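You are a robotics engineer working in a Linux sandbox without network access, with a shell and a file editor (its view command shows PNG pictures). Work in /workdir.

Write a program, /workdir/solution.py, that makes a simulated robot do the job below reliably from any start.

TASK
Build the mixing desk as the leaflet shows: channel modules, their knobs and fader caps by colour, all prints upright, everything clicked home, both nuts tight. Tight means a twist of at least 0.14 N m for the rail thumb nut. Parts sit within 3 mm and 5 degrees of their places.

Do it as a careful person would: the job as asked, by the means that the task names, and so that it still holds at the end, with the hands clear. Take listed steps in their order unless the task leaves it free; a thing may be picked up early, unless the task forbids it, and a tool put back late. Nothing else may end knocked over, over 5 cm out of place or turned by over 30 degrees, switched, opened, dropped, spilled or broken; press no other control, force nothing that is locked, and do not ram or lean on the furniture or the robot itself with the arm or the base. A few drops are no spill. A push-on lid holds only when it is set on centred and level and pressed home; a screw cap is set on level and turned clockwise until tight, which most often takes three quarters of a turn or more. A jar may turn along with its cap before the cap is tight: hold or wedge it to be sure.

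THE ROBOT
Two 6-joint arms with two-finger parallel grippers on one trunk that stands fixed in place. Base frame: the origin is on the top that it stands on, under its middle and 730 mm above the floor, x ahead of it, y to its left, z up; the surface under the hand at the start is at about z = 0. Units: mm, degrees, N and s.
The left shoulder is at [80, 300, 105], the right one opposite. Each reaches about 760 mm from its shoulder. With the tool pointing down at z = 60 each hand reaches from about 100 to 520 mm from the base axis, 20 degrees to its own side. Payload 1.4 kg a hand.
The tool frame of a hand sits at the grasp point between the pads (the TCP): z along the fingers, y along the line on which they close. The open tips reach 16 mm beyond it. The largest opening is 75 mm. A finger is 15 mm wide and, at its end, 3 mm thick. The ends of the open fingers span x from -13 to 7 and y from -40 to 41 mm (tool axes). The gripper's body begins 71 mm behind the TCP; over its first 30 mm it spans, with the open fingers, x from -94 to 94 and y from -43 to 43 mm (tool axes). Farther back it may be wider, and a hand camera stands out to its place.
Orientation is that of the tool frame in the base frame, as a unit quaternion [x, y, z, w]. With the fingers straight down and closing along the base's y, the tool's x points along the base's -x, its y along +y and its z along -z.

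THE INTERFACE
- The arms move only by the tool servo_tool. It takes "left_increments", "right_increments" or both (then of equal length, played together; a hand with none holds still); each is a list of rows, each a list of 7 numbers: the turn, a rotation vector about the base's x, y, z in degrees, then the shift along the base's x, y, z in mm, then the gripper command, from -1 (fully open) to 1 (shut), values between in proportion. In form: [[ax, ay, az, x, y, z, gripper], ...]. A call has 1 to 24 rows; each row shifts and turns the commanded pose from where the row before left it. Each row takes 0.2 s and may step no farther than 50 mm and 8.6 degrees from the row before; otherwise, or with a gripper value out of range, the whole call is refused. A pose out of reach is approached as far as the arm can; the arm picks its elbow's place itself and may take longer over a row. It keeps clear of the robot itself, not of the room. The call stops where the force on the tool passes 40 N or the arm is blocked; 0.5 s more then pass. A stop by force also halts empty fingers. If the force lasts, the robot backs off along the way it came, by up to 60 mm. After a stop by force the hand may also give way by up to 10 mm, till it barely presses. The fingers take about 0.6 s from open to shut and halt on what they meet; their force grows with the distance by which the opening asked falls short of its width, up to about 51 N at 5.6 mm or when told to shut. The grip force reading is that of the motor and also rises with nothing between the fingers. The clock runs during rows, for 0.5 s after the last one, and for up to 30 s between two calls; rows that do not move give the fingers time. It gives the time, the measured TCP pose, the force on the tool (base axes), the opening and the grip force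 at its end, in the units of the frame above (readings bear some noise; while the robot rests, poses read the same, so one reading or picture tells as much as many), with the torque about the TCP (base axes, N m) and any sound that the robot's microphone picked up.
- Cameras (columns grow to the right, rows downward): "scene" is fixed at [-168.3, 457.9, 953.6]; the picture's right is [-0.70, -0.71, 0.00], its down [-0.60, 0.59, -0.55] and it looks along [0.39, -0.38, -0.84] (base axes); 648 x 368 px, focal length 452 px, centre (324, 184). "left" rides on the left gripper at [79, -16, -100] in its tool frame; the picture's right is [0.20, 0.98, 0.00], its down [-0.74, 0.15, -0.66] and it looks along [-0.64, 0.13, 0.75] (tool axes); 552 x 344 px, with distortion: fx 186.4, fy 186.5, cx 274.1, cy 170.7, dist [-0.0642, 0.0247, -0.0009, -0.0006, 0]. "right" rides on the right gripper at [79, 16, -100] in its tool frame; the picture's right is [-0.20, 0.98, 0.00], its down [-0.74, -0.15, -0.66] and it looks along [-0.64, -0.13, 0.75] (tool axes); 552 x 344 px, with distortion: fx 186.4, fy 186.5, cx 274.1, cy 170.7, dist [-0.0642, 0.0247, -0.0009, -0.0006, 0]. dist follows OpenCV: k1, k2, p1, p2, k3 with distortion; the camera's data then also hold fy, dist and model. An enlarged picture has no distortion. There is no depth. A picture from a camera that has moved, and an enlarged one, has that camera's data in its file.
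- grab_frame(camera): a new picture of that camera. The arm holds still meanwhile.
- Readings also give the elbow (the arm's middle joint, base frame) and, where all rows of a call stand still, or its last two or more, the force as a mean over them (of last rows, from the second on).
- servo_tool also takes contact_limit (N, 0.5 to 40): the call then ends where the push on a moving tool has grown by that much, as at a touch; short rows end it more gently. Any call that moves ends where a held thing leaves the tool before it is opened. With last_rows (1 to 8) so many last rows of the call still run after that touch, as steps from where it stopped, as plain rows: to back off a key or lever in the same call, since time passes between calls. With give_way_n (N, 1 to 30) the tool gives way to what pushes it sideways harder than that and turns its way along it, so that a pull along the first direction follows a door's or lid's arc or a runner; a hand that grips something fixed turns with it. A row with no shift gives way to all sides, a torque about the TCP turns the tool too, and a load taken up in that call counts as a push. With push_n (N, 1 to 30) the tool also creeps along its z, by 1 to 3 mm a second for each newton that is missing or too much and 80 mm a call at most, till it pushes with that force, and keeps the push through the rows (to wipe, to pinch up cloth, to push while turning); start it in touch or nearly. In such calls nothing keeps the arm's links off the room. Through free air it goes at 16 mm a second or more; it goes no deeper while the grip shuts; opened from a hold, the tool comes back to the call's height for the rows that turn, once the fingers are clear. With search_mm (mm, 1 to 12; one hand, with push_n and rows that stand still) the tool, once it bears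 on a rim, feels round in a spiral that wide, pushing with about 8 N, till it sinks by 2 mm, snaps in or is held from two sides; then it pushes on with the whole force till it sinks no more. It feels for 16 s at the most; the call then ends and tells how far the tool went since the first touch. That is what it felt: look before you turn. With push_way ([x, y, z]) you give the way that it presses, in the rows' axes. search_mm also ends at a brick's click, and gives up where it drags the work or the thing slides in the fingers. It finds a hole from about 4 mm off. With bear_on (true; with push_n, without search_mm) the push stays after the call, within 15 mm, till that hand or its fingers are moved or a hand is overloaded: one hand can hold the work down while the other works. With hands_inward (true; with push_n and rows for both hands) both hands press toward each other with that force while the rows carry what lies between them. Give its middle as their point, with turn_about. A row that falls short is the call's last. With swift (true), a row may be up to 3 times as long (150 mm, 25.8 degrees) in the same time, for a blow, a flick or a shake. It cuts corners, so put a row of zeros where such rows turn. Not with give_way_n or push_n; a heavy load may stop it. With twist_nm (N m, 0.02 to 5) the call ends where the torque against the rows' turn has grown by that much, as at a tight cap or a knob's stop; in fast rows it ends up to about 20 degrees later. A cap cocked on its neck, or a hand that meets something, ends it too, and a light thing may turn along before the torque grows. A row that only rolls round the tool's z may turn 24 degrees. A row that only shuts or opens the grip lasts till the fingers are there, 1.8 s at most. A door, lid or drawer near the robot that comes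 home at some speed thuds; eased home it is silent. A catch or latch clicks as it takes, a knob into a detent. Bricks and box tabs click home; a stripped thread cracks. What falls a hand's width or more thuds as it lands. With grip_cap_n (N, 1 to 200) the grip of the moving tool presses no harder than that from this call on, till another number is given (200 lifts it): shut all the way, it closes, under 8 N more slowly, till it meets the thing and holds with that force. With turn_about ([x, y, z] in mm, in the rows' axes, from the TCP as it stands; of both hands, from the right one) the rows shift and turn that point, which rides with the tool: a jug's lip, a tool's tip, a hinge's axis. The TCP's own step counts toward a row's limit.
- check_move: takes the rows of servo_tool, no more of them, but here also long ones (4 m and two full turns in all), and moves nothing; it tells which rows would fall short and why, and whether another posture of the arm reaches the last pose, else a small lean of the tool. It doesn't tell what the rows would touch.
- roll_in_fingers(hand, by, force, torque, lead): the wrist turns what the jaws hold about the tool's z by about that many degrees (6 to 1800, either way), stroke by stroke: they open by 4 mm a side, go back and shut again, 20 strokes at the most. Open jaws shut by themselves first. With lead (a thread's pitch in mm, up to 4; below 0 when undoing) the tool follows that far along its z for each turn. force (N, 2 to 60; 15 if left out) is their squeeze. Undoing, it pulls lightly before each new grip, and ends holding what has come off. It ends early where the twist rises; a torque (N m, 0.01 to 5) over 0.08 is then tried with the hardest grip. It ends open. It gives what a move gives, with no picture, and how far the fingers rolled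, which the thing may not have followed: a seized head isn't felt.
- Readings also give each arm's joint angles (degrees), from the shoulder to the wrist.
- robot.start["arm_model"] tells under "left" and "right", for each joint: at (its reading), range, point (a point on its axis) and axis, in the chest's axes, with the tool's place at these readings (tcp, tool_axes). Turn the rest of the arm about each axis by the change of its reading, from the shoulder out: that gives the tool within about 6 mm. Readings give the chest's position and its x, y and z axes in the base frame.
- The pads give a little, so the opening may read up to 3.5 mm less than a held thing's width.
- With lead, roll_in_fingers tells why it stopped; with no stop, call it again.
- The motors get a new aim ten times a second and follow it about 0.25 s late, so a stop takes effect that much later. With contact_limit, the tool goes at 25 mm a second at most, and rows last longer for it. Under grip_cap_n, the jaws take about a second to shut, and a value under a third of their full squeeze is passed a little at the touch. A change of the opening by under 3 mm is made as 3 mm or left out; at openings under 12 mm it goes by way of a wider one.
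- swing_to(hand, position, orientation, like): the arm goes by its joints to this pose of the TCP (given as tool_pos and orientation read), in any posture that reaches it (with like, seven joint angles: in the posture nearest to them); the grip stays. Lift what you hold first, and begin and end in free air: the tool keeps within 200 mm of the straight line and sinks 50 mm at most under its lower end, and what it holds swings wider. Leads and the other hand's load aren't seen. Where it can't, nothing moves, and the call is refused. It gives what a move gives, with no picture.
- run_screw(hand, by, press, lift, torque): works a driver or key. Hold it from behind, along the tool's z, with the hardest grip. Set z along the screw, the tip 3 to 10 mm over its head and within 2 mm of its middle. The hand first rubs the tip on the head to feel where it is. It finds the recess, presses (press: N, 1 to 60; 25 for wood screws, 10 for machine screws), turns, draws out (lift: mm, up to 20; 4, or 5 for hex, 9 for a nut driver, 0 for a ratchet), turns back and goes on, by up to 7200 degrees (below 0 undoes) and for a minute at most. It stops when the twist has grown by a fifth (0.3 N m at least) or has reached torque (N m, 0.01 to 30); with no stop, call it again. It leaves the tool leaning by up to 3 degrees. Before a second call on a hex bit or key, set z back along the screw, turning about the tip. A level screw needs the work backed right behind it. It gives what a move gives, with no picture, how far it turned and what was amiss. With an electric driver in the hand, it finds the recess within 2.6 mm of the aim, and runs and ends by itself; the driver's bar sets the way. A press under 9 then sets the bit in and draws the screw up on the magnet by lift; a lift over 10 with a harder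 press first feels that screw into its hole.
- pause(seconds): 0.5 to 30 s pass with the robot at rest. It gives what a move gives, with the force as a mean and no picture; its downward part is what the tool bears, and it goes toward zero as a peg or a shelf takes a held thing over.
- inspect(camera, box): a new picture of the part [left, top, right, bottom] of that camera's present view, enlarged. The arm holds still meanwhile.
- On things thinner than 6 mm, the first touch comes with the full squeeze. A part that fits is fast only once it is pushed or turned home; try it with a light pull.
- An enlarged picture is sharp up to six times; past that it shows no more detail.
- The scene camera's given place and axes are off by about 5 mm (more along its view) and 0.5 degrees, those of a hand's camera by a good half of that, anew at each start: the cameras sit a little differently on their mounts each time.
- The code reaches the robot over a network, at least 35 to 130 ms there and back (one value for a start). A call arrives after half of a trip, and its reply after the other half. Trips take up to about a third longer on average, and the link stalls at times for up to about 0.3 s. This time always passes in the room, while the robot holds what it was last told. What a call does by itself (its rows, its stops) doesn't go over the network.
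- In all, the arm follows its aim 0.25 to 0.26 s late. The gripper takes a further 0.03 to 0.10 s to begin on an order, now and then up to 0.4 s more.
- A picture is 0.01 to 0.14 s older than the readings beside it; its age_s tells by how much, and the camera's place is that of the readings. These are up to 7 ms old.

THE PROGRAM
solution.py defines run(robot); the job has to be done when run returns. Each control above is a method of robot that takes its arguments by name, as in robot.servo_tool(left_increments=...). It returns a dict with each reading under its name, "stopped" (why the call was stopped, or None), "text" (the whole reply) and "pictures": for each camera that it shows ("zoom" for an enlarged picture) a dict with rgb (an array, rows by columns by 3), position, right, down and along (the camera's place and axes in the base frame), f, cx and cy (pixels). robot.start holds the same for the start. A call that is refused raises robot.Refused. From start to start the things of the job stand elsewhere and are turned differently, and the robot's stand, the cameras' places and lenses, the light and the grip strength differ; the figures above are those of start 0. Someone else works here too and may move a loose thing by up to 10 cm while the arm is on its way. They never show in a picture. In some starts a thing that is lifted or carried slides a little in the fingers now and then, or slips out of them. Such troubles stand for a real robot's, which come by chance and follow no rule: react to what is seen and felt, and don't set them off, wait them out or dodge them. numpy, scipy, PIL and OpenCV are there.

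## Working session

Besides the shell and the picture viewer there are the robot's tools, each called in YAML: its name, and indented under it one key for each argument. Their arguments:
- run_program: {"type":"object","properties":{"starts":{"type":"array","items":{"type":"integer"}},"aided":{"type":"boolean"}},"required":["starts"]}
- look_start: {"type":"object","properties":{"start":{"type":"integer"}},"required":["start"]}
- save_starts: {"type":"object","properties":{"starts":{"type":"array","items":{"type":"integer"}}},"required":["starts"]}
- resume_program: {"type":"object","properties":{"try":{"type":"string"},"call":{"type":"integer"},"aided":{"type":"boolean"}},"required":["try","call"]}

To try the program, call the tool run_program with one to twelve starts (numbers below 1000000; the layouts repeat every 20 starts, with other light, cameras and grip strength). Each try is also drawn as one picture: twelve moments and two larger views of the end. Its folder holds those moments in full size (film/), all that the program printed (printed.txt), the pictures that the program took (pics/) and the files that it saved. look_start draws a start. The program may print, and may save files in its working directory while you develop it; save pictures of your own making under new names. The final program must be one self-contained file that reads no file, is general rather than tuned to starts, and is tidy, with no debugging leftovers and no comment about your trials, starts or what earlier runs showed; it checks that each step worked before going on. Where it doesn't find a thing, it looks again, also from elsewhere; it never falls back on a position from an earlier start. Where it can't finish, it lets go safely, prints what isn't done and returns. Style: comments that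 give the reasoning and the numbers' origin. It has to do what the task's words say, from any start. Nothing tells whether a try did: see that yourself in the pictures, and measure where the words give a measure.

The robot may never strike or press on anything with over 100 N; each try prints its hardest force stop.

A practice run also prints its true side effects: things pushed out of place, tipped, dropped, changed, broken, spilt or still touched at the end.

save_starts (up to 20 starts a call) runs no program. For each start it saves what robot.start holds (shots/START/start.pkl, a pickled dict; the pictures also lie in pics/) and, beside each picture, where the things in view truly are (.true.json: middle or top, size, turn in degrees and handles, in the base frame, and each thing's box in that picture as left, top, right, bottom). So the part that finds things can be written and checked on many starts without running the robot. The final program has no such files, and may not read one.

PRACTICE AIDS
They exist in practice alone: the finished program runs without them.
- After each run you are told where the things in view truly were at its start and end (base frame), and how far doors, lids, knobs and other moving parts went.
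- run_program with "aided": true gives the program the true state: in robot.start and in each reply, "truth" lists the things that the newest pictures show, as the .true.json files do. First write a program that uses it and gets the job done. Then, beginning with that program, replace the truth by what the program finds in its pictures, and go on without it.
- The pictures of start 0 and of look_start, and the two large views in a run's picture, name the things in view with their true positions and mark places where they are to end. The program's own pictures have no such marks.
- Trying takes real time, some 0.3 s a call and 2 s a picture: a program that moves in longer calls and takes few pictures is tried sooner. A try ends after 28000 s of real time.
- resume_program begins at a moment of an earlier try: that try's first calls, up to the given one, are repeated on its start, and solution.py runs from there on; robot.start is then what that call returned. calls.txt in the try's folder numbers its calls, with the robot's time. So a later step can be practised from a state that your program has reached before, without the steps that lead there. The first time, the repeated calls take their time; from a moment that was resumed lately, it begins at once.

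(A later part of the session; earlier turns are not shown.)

View /workdir/view/a.png

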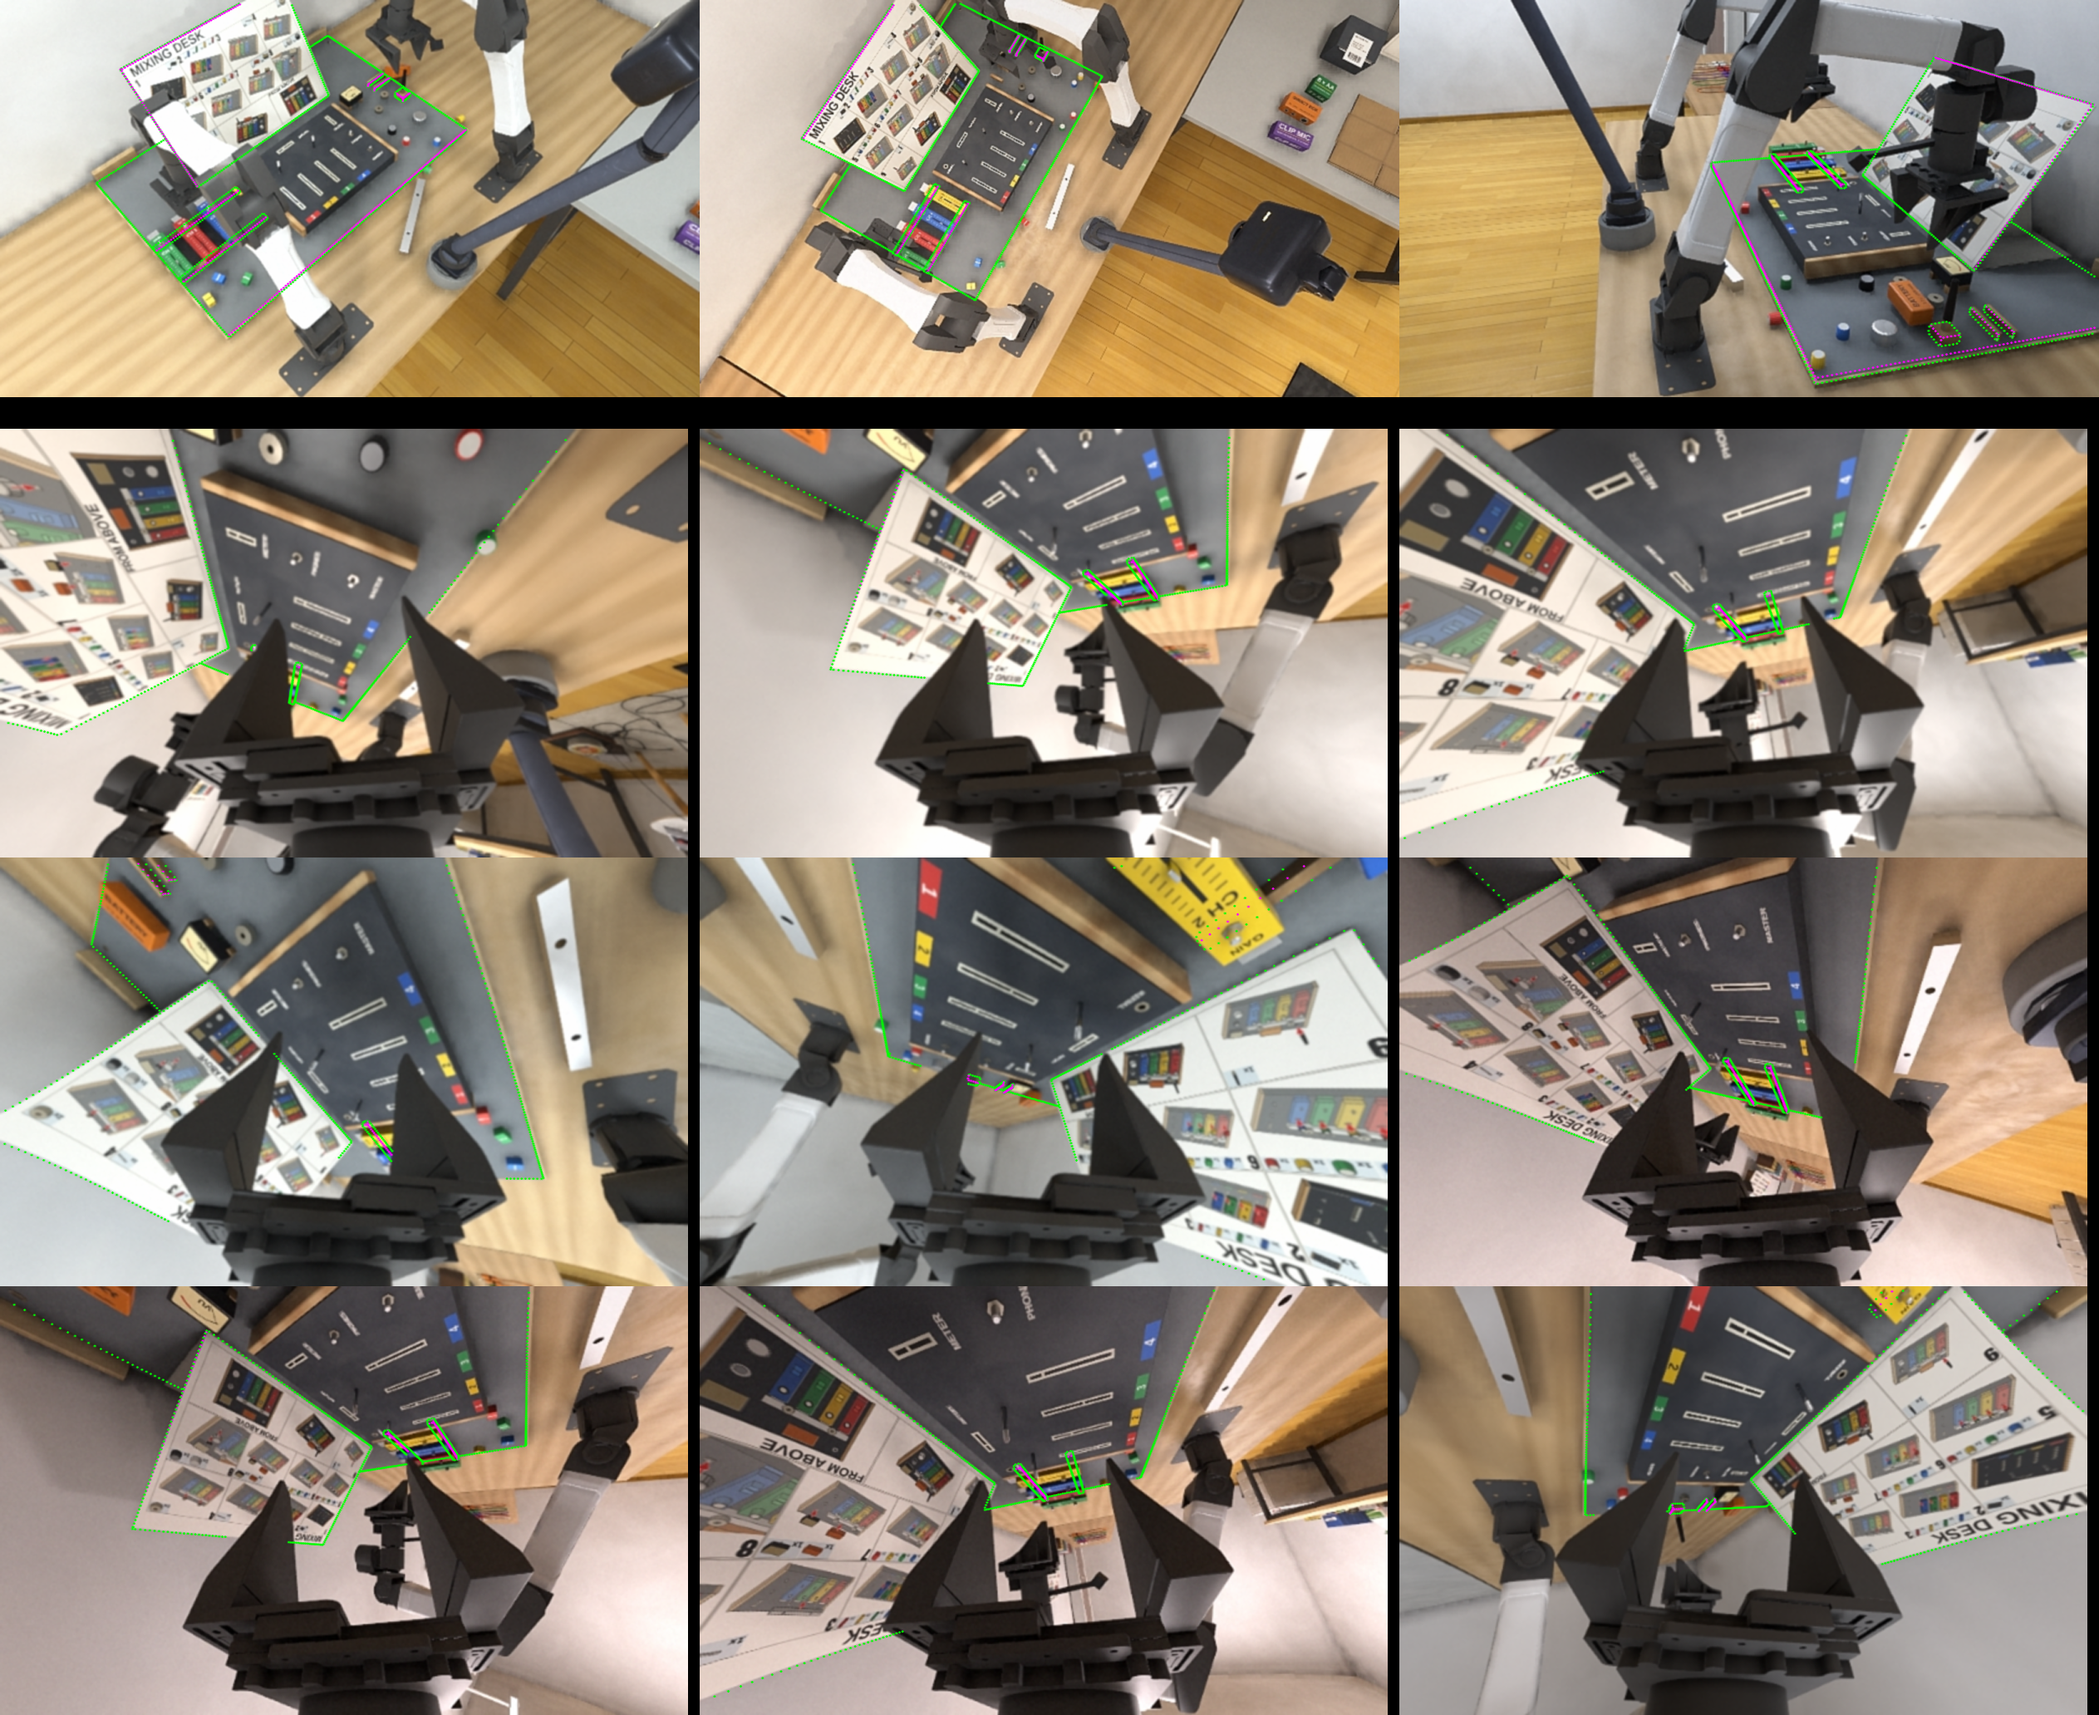

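```bash
cd /workdir && ls -la . src dev tools runs
```

```text
.:
total 48
drwxr-xr-x 10 agent agent 4096 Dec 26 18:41 .
drwxr-xr-x 22 root  root  4096 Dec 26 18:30 ..
drwxr-xr-x  3 agent agent 4096 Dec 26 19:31 dev
drwxr-xr-x  2 agent agent 4096 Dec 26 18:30 pics
drwxr-xr-x 18 agent agent 4096 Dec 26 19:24 runs
drwxr-xr-x 22 agent agent 4096 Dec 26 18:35 shots
-rw-r--r--  1 agent agent 1014 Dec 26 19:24 solution.py
drwxr-xr-x  2 agent agent 4096 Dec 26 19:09 src
drwxr-xr-x  3 agent agent 4096 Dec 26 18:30 start0
drwxr-xr-x  3 agent agent 4096 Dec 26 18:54 tools
drwxr-xr-x  2 agent agent 4096 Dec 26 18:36 view

dev:
total 160592
drwxr-xr-x  3 agent agent     4096 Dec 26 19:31 .
drwxr-xr-x 10 agent agent     4096 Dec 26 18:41 ..
drwxr-xr-x  2 agent agent     4096 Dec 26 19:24 __pycache__
-rw-r--r--  1 agent agent 82169908 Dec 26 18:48 cal0.pkl
-rw-r--r--  1 agent agent     4521 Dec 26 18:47 cal0.py
-rw-r--r--  1 agent agent 82169942 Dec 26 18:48 cal1.pkl
-rw-r--r--  1 agent agent     1490 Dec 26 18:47 cal1.py
-rw-r--r--  1 agent agent     1727 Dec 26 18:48 cal2.py
-rw-r--r--  1 agent agent     1253 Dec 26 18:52 cal3.py
-rw-r--r--  1 agent agent     1803 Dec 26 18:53 cal4.py
-rw-r--r--  1 agent agent     2724 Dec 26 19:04 core.py
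-rw-r--r--  1 agent agent     1327 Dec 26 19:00 hand.py
-rw-r--r--  1 agent agent     3845 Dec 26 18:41 k0.py
-rw-r--r--  1 agent agent     1761 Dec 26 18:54 k1.py
-rw-r--r--  1 agent agent     3648 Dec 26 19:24 k2.py
-rw-r--r--  1 agent agent     2093 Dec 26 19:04 m1.py
-rw-r--r--  1 agent agent      637 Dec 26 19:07 m2.py
-rw-r--r--  1 agent agent     1427 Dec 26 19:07 m3.py
-rw-r--r--  1 agent agent      904 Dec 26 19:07 m4.py
-rw-r--r--  1 agent agent     2452 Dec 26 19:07 m5.py
-rw-r--r--  1 agent agent     1392 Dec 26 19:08 m6.py
-rw-r--r--  1 agent agent     1553 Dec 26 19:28 m7.py
-rw-r--r--  1 agent agent      896 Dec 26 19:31 m8.py
-rw-r--r--  1 agent agent      861 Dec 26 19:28 mos.py
-rw-r--r--  1 agent agent     1414 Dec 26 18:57 tri.py

runs:
total 72
drwxr-xr-x 18 agent agent 4096 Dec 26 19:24 .
drwxr-xr-x 10 agent agent 4096 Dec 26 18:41 ..
drwxr-xr-x  4 agent agent 4096 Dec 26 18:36 002_start0
drwxr-xr-x  3 agent agent 4096 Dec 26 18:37 003_start11
drwxr-xr-x  4 agent agent 4096 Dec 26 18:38 004_start11
drwxr-xr-x  4 agent agent 4096 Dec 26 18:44 005_start11
drwxr-xr-x  4 agent agent 4096 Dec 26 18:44 005_start31
drwxr-xr-x  4 agent agent 4096 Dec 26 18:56 006_start11
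drwxr-xr-x  4 agent agent 4096 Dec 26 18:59 007_start11
drwxr-xr-x  4 agent agent 4096 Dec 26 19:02 008_start11
drwxr-xr-x  4 agent agent 4096 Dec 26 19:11 009_start11
drwxr-xr-x  4 agent agent 4096 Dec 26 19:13 010_start11
drwxr-xr-x  4 agent agent 4096 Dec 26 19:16 011_start11
drwxr-xr-x  4 agent agent 4096 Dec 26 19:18 012_start1
drwxr-xr-x  4 agent agent 4096 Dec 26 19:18 012_start11
drwxr-xr-x  4 agent agent 4096 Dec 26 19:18 012_start24
drwxr-xr-x  4 agent agent 4096 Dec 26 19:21 013_start11
drwxr-xr-x  4 agent agent 4096 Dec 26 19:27 014_start11

src:
total 36
drwxr-xr-x  2 agent agent  4096 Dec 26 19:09 .
drwxr-xr-x 10 agent agent  4096 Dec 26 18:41 ..
-rw-r--r--  1 agent agent  7829 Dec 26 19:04 10_geometry.py
-rw-r--r--  1 agent agent  4628 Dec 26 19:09 20_shapes.py
-rw-r--r--  1 agent agent 10487 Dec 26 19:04 30_vision.py

tools:
total 28
drwxr-xr-x  3 agent agent 4096 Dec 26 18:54 .
drwxr-xr-x 10 agent agent 4096 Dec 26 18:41 ..
drwxr-xr-x  2 agent agent 4096 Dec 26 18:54 __pycache__
-rw-r--r--  1 agent agent 1104 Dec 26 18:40 kinfit.py
-rw-r--r--  1 agent agent  664 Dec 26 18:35 mont.py
-rw-r--r--  1 agent agent 1186 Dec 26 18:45 rect.py
-rw-r--r--  1 agent agent  734 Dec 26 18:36 tab.py
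```

```bash
cd /workdir && cat src/10_geometry.py src/20_shapes.py
```

```text
import itertools
from collections import namedtuple

import cv2
import numpy as np
from scipy.ndimage import gaussian_filter1d, maximum_filter1d
from scipy.spatial.transform import Rotation


# --------------------------------------------------------------------------
# Poses: 4 x 4 matrices, in mm and degrees
# --------------------------------------------------------------------------

UP = np.array([0.0, 0.0, 1.0])


def rot_x(angle):
    c, s = np.cos(np.radians(angle)), np.sin(np.radians(angle))
    return np.array([[1, 0, 0], [0, c, -s], [0, s, c]])


def rot_y(angle):
    c, s = np.cos(np.radians(angle)), np.sin(np.radians(angle))
    return np.array([[c, 0, s], [0, 1, 0], [-s, 0, c]])


def rot_z(angle):
    c, s = np.cos(np.radians(angle)), np.sin(np.radians(angle))
    return np.array([[c, -s, 0], [s, c, 0], [0, 0, 1]])


def rot(vector):
    return cv2.Rodrigues(np.radians(np.asarray(vector, float)))[0]


def rotvec(R):
    return Rotation.from_matrix(R).as_rotvec(degrees=True)


def pose(R=None, at=(0, 0, 0)):
    T = np.eye(4)
    T[:3, 3] = at
    if R is not None:
        T[:3, :3] = R
    return T


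def inv(T):
    return pose(T[:3, :3].T, -T[:3, :3].T @ T[:3, 3])


def apply(T, points):
    return np.asarray(points, float) @ T[:3, :3].T + T[:3, 3]


def shifted(T, by):
    return pose(T[:3, :3], T[:3, 3] + by)


def nudged(T, step, pivot):
    """T turned by step[:3] about the pivot, then shifted by step[3:]."""
    R = rot(step[:3])
    return pose(R @ T[:3, :3], R @ (T[:3, 3] - pivot) + pivot + step[3:])


def step_between(A, B, pivot):
    """The step for which nudged(A, step, pivot) is B."""
    return np.r_[rotvec(B[:3, :3] @ A[:3, :3].T), apply(B @ inv(A), pivot) - pivot]


def norm(v):
    return np.linalg.norm(v, axis=-1)


def unit(v):
    return v / (norm(v)[..., None] + 1e-12)


def dot(a, b):
    return (a * b).sum(-1)


def angle_between(a, b):
    return np.degrees(np.arccos(np.clip(dot(unit(a), unit(b)), -1, 1)))


def swing(a, b):
    """The smallest rotation that takes direction a to direction b."""
    return rot(unit(np.cross(a, b)) * angle_between(a, b))


# --------------------------------------------------------------------------
# Shapes: a few convex solids and the marks printed on them
# --------------------------------------------------------------------------

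NO_HUE = np.zeros(3)


class Solid:
    """A convex body between two anticlockwise rings of points.

    hue: the paint's colour direction, if it has one. soft: the radius by which
    its edges are rounded beyond the rings. seen: how far its edges can be
    trusted to show in a picture (0: it only hides things and is in the way).
    """

    def __init__(self, lower, upper, hue=NO_HUE, soft=0.0, seen=1.0):
        self.lower, self.upper = np.array(lower, float), np.array(upper, float)
        self.hue, self.soft, self.seen = hue, soft, seen
        self.corners = np.vstack([self.lower, self.upper])
        sides = unit(np.cross(np.roll(self.lower, -1, 0) - self.lower, self.upper - self.lower))
        axis = unit(np.cross(self.lower[1] - self.lower[0], self.lower[2] - self.lower[1]))
        self.normals = np.vstack([sides, -axis, axis])
        anchors = np.vstack([self.lower, self.lower[0], self.upper[0]])
        self.offsets = dot(self.normals, anchors) + soft
        self.centre = self.corners.mean(0)
        self.radius = norm(self.corners - self.centre).max() + soft

    def edges(self):
        """Each edge's ends, the normals beside it and whether it is a sharp one."""
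        n, N = len(self.lower), self.normals
        for i in range(n):
            j = (i + 1) % n
            yield self.lower[i], self.lower[j], N[i], N[n], True
            yield self.upper[i], self.upper[j], N[i], N[n + 1], True
            yield self.lower[i], self.upper[i], N[i - 1], N[i], n <= 8

    def gap(self, points):
        """Distance of points from the solid, never too large; negative inside."""
        return (points @ self.normals.T - self.offsets).max(-1)

    def hides(self, points, eye, margin):
        """Which points the solid, grown by the margin, hides from the eye."""
        start = points @ self.normals.T - self.offsets - margin
        slope = (eye - points) @ self.normals.T
        with np.errstate(divide="ignore", invalid="ignore"):
            t = -start / slope
        enter = np.where(slope < 0, t, 0).max(1)
        leave = np.where(slope >= 0, t, 1).min(1)
        return enter < leave


def rectangle(x, y, z):
    return [(x[0], y[0], z), (x[1], y[0], z), (x[1], y[1], z), (x[0], y[1], z)]


def circle(radius, z, at=(0, 0), sides=24):
    a = (np.arange(sides) + 0.5) * 2 * np.pi / sides
    return np.c_[at[0] + radius * np.cos(a), at[1] + radius * np.sin(a), np.full(sides, z)]


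def span(middle, length):
    return middle - length / 2, middle + length / 2


def box(x, y, z, soft=0.0, **looks):
    x, y, z = ((low + soft, high - soft) for low, high in (x, y, z))
    return Solid(rectangle(x, y, z[0]), rectangle(x, y, z[1]), soft=soft, **looks)


def drum(radii, z, at=(0, 0), sides=24, **looks):
    return Solid(circle(radii[0], z[0], at, sides), circle(radii[1], z[1], at, sides), **looks)


# A flat mark: its anticlockwise outline, the hue inside it less the hue
# outside, and whether it is lighter (1) or darker (-1) than its ground.
Mark = namedtuple("Mark", "outline hue light", defaults=(NO_HUE, 0))


class Shape:
    """Solids and marks, with points spread along all their edges."""

    def __init__(self, solids, marks=(), pitch=2.0):
        self.solids = solids
        rows = []

        def spread_along(a, b, *features):
            count = max(1, round(norm(b - a) / pitch))
            for t in (np.arange(count) + 0.5) / count:
                rows.append((a + t * (b - a), unit(b - a), *features))

        for index, s in enumerate(solids):
            for a, b, n1, n2, sharp in s.edges():
                spread_along(a, b, n1, n2, unit(n1 + n2), sharp and s.soft < 1, s.hue, 0,
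                             s.soft, s.seen, index)
        for mark in marks:
            ring = np.array(mark.outline, float)
            face = unit(np.cross(ring[1] - ring[0], ring[2] - ring[1]))
            for a, b in zip(ring, np.roll(ring, -1, 0)):
                spread_along(a, b, face, face, unit(np.cross(b - a, face)), True, mark.hue,
                             mark.light, 0, 1, -1)
        (self.points, self.along, self.n1, self.n2, self.out, self.sharp, self.hue, self.light,
         self.soft, self.seen, self.owner) = (np.array(column) for column in zip(*rows))
        self.corners = np.vstack([s.corners for s in solids])
        soft = max(s.soft for s in solids)
        self.low, self.high = self.corners.min(0) - soft, self.corners.max(0) + soft
        self.centre = (self.low + self.high) / 2
        self.radius = norm(self.corners - self.centre).max() + soft
        # One point of the edges per 4 mm cell is enough to test for collisions.
        skin = np.vstack([self.corners, self.points[self.owner >= 0]])
        self.skin = skin[np.unique(np.floor(skin / 4), axis=0, return_index=True)[1]]

    def hides(self, points, eye, margin, owner=None):
        """Which points it hides from the eye; a solid does not hide its own edges."""
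        hidden = np.zeros(len(points), bool)
        way = unit(points - eye)
        for index, s in enumerate(self.solids):
            near = norm(np.cross(s.centre - eye, way)) < s.radius + abs(margin)
            near &= ~hidden if owner is None else ~hidden & (owner != index)
            if near.any():
                hidden[near] = s.hides(points[near], eye, margin)
        return hidden

    def gap(self, points):
        """The least distance of some points from the shape."""
        return min(s.gap(points).min() for s in self.solids)


# --------------------------------------------------------------------------
# The kit. Sizes were measured in enlarged pictures. Each part's frame has its
# origin in the middle of the face that it sits on, and the desk's axes once
# it is fitted: x to the rear, y to the left, z up.
# --------------------------------------------------------------------------

def hue_of(*rgb):
    return unit(np.array(rgb) - np.mean(rgb))


PAINTS = {"red": hue_of(200, 45, 45), "yellow": hue_of(235, 200, 40),
          "green": hue_of(50, 160, 80), "blue": hue_of(45, 95, 200)}
WOOD, ORANGE, CREAM = hue_of(215, 170, 115), hue_of(230, 120, 30), hue_of(245, 225, 150)

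# Places on the desk, from the middle of its top.
SLOTS = {colour: (-36.0, 113.0 - 52 * i) for i, colour in enumerate(PAINTS)}
STUDS = ((36.8, 87.1), (36.8, -16.9))
BATTERY_SLOT, METER_SLOT, AERIAL_SOCKET = (84.6, 31.0), (70.7, -103.9), (85.0, 118.6)
MASTER_SHAFT, PHONES_SHAFT = (-61.5, -106.3), (3.4, -106.3)
DESK_HEIGHT, BOARD_HEIGHT = 34.0, 10.0
MODULE_HEIGHT, TAB_HEIGHT, GAIN_X, FADER_X = 19.7, 7.6, 34.2, -27.7


def patch(at, size, z, hue=NO_HUE, light=0):
    return Mark(rectangle(span(at[0], size[0]), span(at[1], size[1]), z), hue, light)


def shaft(at, z):
    """A potentiometer's shaft with the flat hexagonal nut at its foot."""
    return [drum((5.8, 5.8), (z, z + 1), at, 6, seen=0), drum((3, 3), (z + 1, z + 11.3), at, 12)]


def desk_shape():
    solids = [box((-110.6, 108.5), (-142, 142), (-DESK_HEIGHT, 0), seen=0.3)]
    for y in ((142.7, 152), (-150.9, -140.2)):
        solids.append(box((-112.5, 108.5), y, (-DESK_HEIGHT, 1.3), 1.5, hue=WOOD, seen=0.3))
    solids += [drum((2.8, 2.8), (0, 40.3), at, 12) for at in STUDS]
    solids += shaft(MASTER_SHAFT, 0) + shaft(PHONES_SHAFT, 0)
    marks = [patch((-103.4, SLOTS[c][1]), (12.4, 35.4), 0, PAINTS[c]) for c in PAINTS]
    frames = [(at, (77.7, 10.2)) for at in SLOTS.values()]
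    for at, size in frames + [(BATTERY_SLOT, (10.2, 48)), (METER_SLOT, (36.2, 10.2))]:
        marks += [patch(at, size, 0, light=1), patch(at, np.subtract(size, 6.4), 0, light=-1)]
    marks += [Mark(circle(6.9, 0.5, AERIAL_SOCKET), light=1),
              Mark(circle(3.4, 0.5, AERIAL_SOCKET), light=-1)]
    return Shape(solids, marks, 3)


def print_on(colour):
    """Hue and lightness of the print: black on yellow, white on the rest."""
    return (NO_HUE, -1) if colour == "yellow" else (-PAINTS[colour], 1)


def module_shape(colour):
    top = MODULE_HEIGHT
    solids = [box((-60, 60), (-17.3, 17.3), (0, top), 0.99, hue=PAINTS[colour]),
              box((60, 82), (-12, 12), (0, TAB_HEIGHT)),
              box((-35, 35), (-0.8, 0.8), (-11, 0), seen=0.3),
              box(span(FADER_X, 7.8), (-1.05, 1.05), (top, top + 10.2))] + shaft((GAIN_X, 0), top)
    marks = [patch((-23.8, 0), (55.5, 2.9), top, light=-1)]
    marks += [patch((-50.6 + 6.63 * k, y), (0.8, 5.6), top, *print_on(colour))
              for k in range(9) for y in (-8.9, 8.9)]
    return Shape(solids, marks, 3)


def knob_shape(radii, height, disc, hue=NO_HUE, light=0):
    """A fluted cone with a metal disc on top and the bore beneath."""
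    marks = [Mark(circle(disc, height), -hue, light), Mark(circle(3.1, 0)[::-1], light=-1)]
    return Shape([drum(radii, (0, height - 0.7), hue=hue)], marks)


def cap_shape(colour):
    body = box((-11.8, 11.8), (-7.8, 7.8), (0, 16), 1.5, hue=PAINTS[colour])
    return Shape([body], [patch((0, 0), (2.3, 14.1), 16, *print_on(colour))], 1.5)


def nut_shape():
    solids = [drum((11, 11), (0, 10.7)), drum((11, 3.2), (10.7, 14), seen=0)]
    return Shape(solids, [Mark(circle(3.1, 14), light=-1), Mark(circle(3.1, 0)[::-1], light=-1)])


def hand_shape(opening):
    """Fingers, body and drive in the tool frame; only the fingers' outline is fitted."""
    # z, back edge, inner and outer face of a finger, from its tip to its root.
    levels = ((16, -4.9, 0, 2.5), (-9.6, -26.4, 0.6, 7.5), (-38, -51, 2.2, 19.6),
              (-49.3, -74, 2.9, 24.4), (-62, -96, 2, 27))
    solids = []
    for side in (-1, 1):
        rings = [rectangle((back, 7), sorted(side * (opening / 2 + t) for t in faces), z)
                 for z, back, *faces in levels]
        solids += [Solid(root, tip, seen=i < 2) for i, (tip, root) in
                   enumerate(zip(rings, rings[1:]))]
    solids += [box((-97, 9), (-44, 44), (-88, -62), seen=0),
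               drum((31, 31), (-166, -88), (-44, 0), 8, seen=0)]
    shape = Shape(solids, pitch=3)
    shape.sharp[:], shape.light[:] = False, -1
    shape.seen[(abs(shape.along[:, 2]) < 0.05) & (shape.points[:, 2] < 10)] = 0
    return shape
```

```bash
cd /workdir && cat src/30_vision.py dev/core.py
```

```text
# --------------------------------------------------------------------------
# Fitting shapes to pictures by their edges
# --------------------------------------------------------------------------

# Edge strength is the step in brightness per pixel over the brightness itself.
# Grain gives about 0.01, a clean edge 0.05 to 0.4.
CLEAR_EDGE = 0.05

Edges = namedtuple("Edges", "pixel across gain points hue light loose weight")
Fit = namedtuple("Fit", "T score count information")
CHANCE = np.random.default_rng(0).standard_normal((500, 6))


class View:
    """A picture, the camera's pose and the (shape, pose) pairs that may hide things in it."""

    def __init__(self, picture, T, blockers=()):
        self.T, self.blockers = T, list(blockers)
        self.focal = np.array([picture["f"], picture.get("fy", picture["f"])])
        # The given centre counts from the picture's corner, arrays from a pixel's middle.
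        self.centre = np.array([picture["cx"], picture["cy"]]) - 0.5
        self.dist = picture.get("dist", np.zeros(5))
        self.rgb = cv2.GaussianBlur(picture["rgb"].astype(np.float32), (0, 0), 0.6)
        self.size = np.array(self.rgb.shape[1::-1])

    @property
    def eye(self):
        return self.T[:3, 3]

    def project(self, points):
        """Pixels of points; those behind the camera land far outside the picture."""
        local = (points - self.eye) @ self.T[:3, :3]
        depth = np.maximum(local[..., 2], 1e-3)
        x, y = (np.clip(local[..., k] / depth, -3, 3) for k in (0, 1))
        k1, k2, p1, p2, k3 = self.dist
        r = x * x + y * y
        bulge = 1 + r * (k1 + r * (k2 + r * k3))
        bent = [x * bulge + 2 * p1 * x * y + p2 * (r + 2 * x * x),
                y * bulge + 2 * p2 * x * y + p1 * (r + 2 * y * y)]
        return np.stack(bent, -1) * self.focal + self.centre

    def rays(self, pixels):
        K = np.array([[self.focal[0], 0, self.centre[0]], [0, self.focal[1], self.centre[1]],
                      [0, 0, 1]])
        flat = cv2.undistortPoints(np.reshape(pixels, (-1, 1, 2)).astype(float), K, self.dist)
        return unit(np.c_[flat[:, 0], np.ones(len(flat))] @ self.T[:3, :3].T)

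    def inside(self, pixels, border=3):
        return ((pixels > border) & (pixels < self.size - 1 - border)).all(-1)

    def colours(self, pixels):
        """The colours at a two-dimensional array of pixels."""
        return cv2.remap(self.rgb, pixels.astype(np.float32), None, cv2.INTER_CUBIC,
                         borderMode=cv2.BORDER_REPLICATE)

    def hidden(self, points):
        hidden = np.zeros(len(points), bool)
        for shape, T in self.blockers:
            back = inv(T)
            hidden |= shape.hides(apply(back, points), apply(back, self.eye), -0.15)
        return hidden

    def edges(self, shape, T):
        """The points of a shape's outline, creases and marks that this picture shows."""
        eye = apply(inv(T), self.eye)
        way = unit(eye - shape.points)
        front1, front2 = dot(way, shape.n1), dot(way, shape.n2)
        rim = (front1 > 0) != (front2 > 0)
        flat = (np.minimum(front1, front2) > 0.12) & shape.sharp
        i = np.flatnonzero((rim | flat) & (shape.seen > 0))
        side = unit(np.cross(shape.along[i], way[i]))
        side *= np.sign(dot(side, shape.out[i]) + 1e-9)[:, None]
        local = shape.points[i] + shape.soft[i, None] * np.where(rim[i, None], side, shape.out[i])
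        keep = self.inside(self.project(apply(T, local)))
        keep[keep] = ~shape.hides(local[keep], eye, -0.15, shape.owner[i[keep]])
        keep[keep] = ~self.hidden(apply(T, local[keep]))
        i, points, side = i[keep], apply(T, local[keep]), side[keep] @ T[:3, :3].T
        pixel = self.project(points)
        rates = np.stack([self.project(points + 0.1 * e) - pixel for e in np.eye(3)], -1) * 10
        tangent = unit(dot(rates, (shape.along[i] @ T[:3, :3].T)[:, None]))
        across = tangent[:, ::-1] * [1, -1]
        gain = (rates * across[..., None]).sum(1)
        sign = np.sign(dot(gain, side))[:, None]
        crease, mark = ~rim[i] & (shape.owner[i] >= 0), shape.owner[i] < 0
        hue = shape.hue[i] * ~crease[:, None]
        # Any step counts where nothing is known about the two sides, and a little otherwise.
        known = (norm(hue) > 0) | (shape.light[i] != 0)
        loose = np.where(known, np.where(mark, 0, 0.25), 1)
        weight = shape.seen[i] * np.where(crease, 0.3, 1)
        return Edges(pixel, across * sign, gain * sign, points, hue, shape.light[i], loose, weight)

    def responses(self, edges, offsets):
        """How much the picture looks like each edge at the offsets (px) across it."""
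        step = offsets[1] - offsets[0]
        pixels = edges.pixel[:, None] + edges.across[:, None] * offsets[:, None]
        beside = edges.across[:, None, ::-1] * [1, -1]
        profile = sum(self.colours(pixels + k * beside) for k in (-1.2, 0, 1.2)) / 3
        change = gaussian_filter1d(profile, 0.7 / step, axis=1, order=1, mode="nearest") / step
        level = gaussian_filter1d(profile.mean(-1), 3 / step, axis=1, mode="nearest") + 20
        light = change.mean(-1)
        # Shade scales a colour; what is left of the change is one of hue.
        tint = change - profile * (light / (profile.mean(-1) + 1))[..., None]
        wanted = -1.5 * dot(tint, edges.hue[:, None]) - light * edges.light[:, None]
        anything = np.sqrt(light ** 2 + 2 * dot(tint, tint))
        return (np.maximum(wanted, 0) + edges.loose[:, None] * anything) / level


def clarity(response):
    return response ** 2 / (response ** 2 + (CLEAR_EDGE / 2) ** 2)


def nearest_edges(view, edges, reach):
    """Offset (px) and clarity of the best edge within reach of each expected one."""
    offsets = np.arange(-reach - 2, reach + 2.01, 0.5)
    R = view.responses(edges, offsets)
    before, here, after = R[:, :-2], R[:, 1:-1], R[:, 2:]
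    peak = (here >= before) & (here > after) & (abs(offsets[1:-1]) <= reach)
    merit = peak * np.sqrt(here) * np.exp(-0.5 * (offsets[1:-1] / reach) ** 2)
    rows, k = np.arange(len(R)), merit.argmax(1)
    a, b, c = before[rows, k], here[rows, k], after[rows, k]
    fine = np.clip(0.25 * (c - a) / (2 * b - a - c + 1e-9), -0.5, 0.5)
    return offsets[k + 1] + fine, clarity(b) * peak[rows, k]


def slopes(edges, pivot):
    """Pixels by which each edge moves across itself for a unit of each part of a step."""
    return np.c_[np.radians(np.cross(edges.points - pivot, edges.gain)), edges.gain]


def leeway(turn, shift):
    """Standard deviations of a step, as a matrix that scales six unit variables."""
    return np.diag(np.r_[np.broadcast_to(turn, 3), np.broadcast_to(shift, 3)].astype(float))


def gather(items, views, move):
    """Per view, the edges of several (shape, pose) pairs that have all made one move."""
    found = []
    for view in views:
        each = [view.edges(shape, move @ T) for shape, T in items]
        edges = Edges(*(np.concatenate(column) for column in zip(*each)))
        if len(edges.pixel):
            found.append((view, edges))
    return found


def search(found, pivot, spread):
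    """The step within the spread that lays most edges on the picture's.

    Edges are taken to move only across themselves, so one strip of pixels for
    each serves all guesses. The guesses close in on the best in five rounds.
    """
    found = [(v, Edges(*(c[::1 + len(e.pixel) // 300] for c in e))) for v, e in found]
    J = np.vstack([slopes(e, pivot) for _, e in found]) @ spread
    weight = np.concatenate([e.weight for _, e in found])
    sway = np.median(norm(J))
    reach = int(np.clip(3 * sway + 3, 5, 60))
    offsets = np.arange(-reach, reach + 1.0)
    R = clarity(np.vstack([v.responses(e, offsets) for v, e in found]))
    best, rows = np.zeros(6), np.arange(len(R))
    for width in (1.2, 0.7, 0.4, 0.2, 0.1):
        slack = max(0.35 * width * sway, 0.6)
        blurred = gaussian_filter1d(maximum_filter1d(R, 1 + 2 * int(slack / 2), axis=1), slack, 1)
        guesses = np.vstack([best, best + width * CHANCE])
        k = np.clip(np.rint(guesses @ J.T).astype(int) + reach, 0, 2 * reach)
        merit = blurred[rows, k] @ weight * np.exp(-0.008 * dot(guesses, guesses))
        best = guesses[merit.argmax()]
    return best


def fit(items, views, spread, pivot=None, rough=True):
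    """Move the (shape, pose) pairs as one until their edges lie on the pictures'.

    The spread (see leeway) says how far from the given pose the truth may be.
    Returns the first pair's new pose, the share of edges met, their number and
    the information matrix of a step about the pivot.
    """
    shape, T = items[0]
    pivot = apply(T, shape.centre) if pivot is None else pivot
    z, result = np.zeros(6), Fit(T, 0.0, 0, np.zeros((6, 6)))
    for reach in (None, None, 3, 2, 1.5) if rough else (3, 2, 1.5):
        step = spread @ z
        move = nudged(np.eye(4), step, pivot)
        found = gather(items, views, move)
        if sum(len(e.pixel) for _, e in found) < 12:
            return Fit(T, 0.0, 0, np.zeros((6, 6)))
        if reach is None:
            narrow = 0.4 if z.any() else 1.0
            z = z + narrow * search(found, pivot + step[3:], narrow * spread)
            continue
        G = np.vstack([slopes(e, pivot + step[3:]) for _, e in found])
        # The models are true to about 0.15 mm, which is more than a pixel when zoomed in.
        scale = np.maximum(1, 0.2 * np.concatenate([norm(e.gain) for _, e in found]))
        met = [nearest_edges(v, e, reach * max(1, round(0.2 * np.median(norm(e.gain)))))
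               for v, e in found]
        offset, clear = (np.concatenate(column) for column in zip(*met))
        weight = np.concatenate([e.weight for _, e in found])
        # Neighbouring points share their errors: a picture counts as some 60 at most.
        share = np.concatenate([np.full(len(e.pixel), 60 / (60 + len(e.pixel))) for _, e in found])
        J, dz, left = G @ spread, np.zeros(6), offset
        for width in (reach, reach / 2, reach / 3):
            w = share * weight * clear / (1 + (left / (width * scale)) ** 2) / (0.5 * scale) ** 2
            dz = np.linalg.solve((J.T * w) @ J + np.eye(6), J.T @ (w * offset) - z)
            left = offset - J @ dz
        z = z + dz
        score = (weight * clear * np.exp(-0.5 * (left / scale) ** 2)).sum() / weight.sum()
        result = Fit(nudged(T, spread @ z, pivot), score, len(G), (G.T * w) @ G)
    return result
import glob
for f in sorted(glob.glob('/workdir/src/*.py')): exec(compile(open(f).read(),f,'exec'))
np.set_printoptions(suppress=True,linewidth=200,precision=2)
import pickle,time,sys
def draw(view,items,scale=1,im=None,col=(0,255,0),flip=False):
    if im is None: im=cv2.resize(np.clip(view.rgb[...,::-1],0,255).astype(np.uint8),None,fx=scale,fy=scale,interpolation=cv2.INTER_CUBIC)
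    for shape,T in items:
        e=view.edges(shape,T)
        for p,w in zip(e.pixel,e.weight):
            u=(p+.5)*scale-.5;cv2.circle(im,(int(u[0]*16),int(u[1]*16)),12,col if w>.5 else (255,0,255),-1,cv2.LINE_AA,4)
    return im
def crop(im,view,shape,T,scale,pad=15,size=None):
    uv=view.project(apply(T,shape.corners))*scale;a=np.maximum(uv.min(0)-pad,0).astype(int);b=np.minimum(uv.max(0)+pad,im.shape[1::-1]).astype(int)
    return im[a[1]:b[1],a[0]:b[0]]
def sheet(ims,cols,out='/workdir/view/a.png'):
    ims=[i for i in ims if i.size];h=max(i.shape[0] for i in ims);w=max(i.shape[1] for i in ims);M=np.zeros(((len(ims)+cols-1)//cols*h,cols*w,3),np.uint8)
    for k,i in enumerate(ims): r,c=divmod(k,cols);M[r*h:r*h+i.shape[0],c*w:c*w+i.shape[1]]=i
    cv2.imwrite(out,M)
def pfit(build,P,keys,sets,spread,iters=4,reach=(4,3,2,2),quiet=False):
    """sets: list of [views, T]; fits params and poses"""
    P=dict(P)
    for it in range(iters):
        S=build(P);dS=[build({**P,k:P[k]+1e-3}) for k in keys];H=np.eye(len(keys))*.05;g=np.zeros(len(keys));sc=[]
        for st in sets:
            f=fit([(S,st[1])],st[0],spread,rough=it==0);st[1]=f.T;sc.append(f.score);A=[];B=[];r=[];W=[]
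            for v in st[0]:
                e=v.edges(S,f.T)
                if len(e.pixel)<3: continue
                o,c=nearest_edges(v,e,reach[min(it,len(reach)-1)]);loc=apply(inv(f.T),e.points)
                from scipy.spatial import cKDTree
                idx=cKDTree(S.points+S.soft[:,None]*S.out).query(loc)[1]
                B.append(np.stack([dot(((d.points+d.soft[:,None]*d.out-S.points-S.soft[:,None]*S.out)[idx]*1e3)@f.T[:3,:3].T,e.gain) if len(d.points)==len(S.points) else 0*o for d in dS],1))
                A.append(slopes(e,apply(f.T,S.centre))@spread);r.append(o);W.append(e.weight*c/(1+(o/1.5)**2))
            if not A: continue
            A=np.vstack(A);B=np.vstack(B);r=np.concatenate(r);W=np.concatenate(W)
            K=np.linalg.solve((A.T*W)@A+np.eye(6)*2,(A.T*W)@np.c_[B,r]);M=np.c_[B,r];N=(M.T*W)@M-((A.T*W)@M).T@K
            H+=N[:-1,:-1];g+=N[:-1,-1]
        d=np.linalg.solve(H,g)
        for k,x in zip(keys,d):P[k]+=float(np.clip(x,-1,1))
    sd=np.sqrt(np.diag(np.linalg.inv(H)))
    print(' '.join(f'{k}={P[k]:.2f}({s:.2f})' for k,s in zip(keys,sd)));print('scores',np.array(sc))
    return P
```

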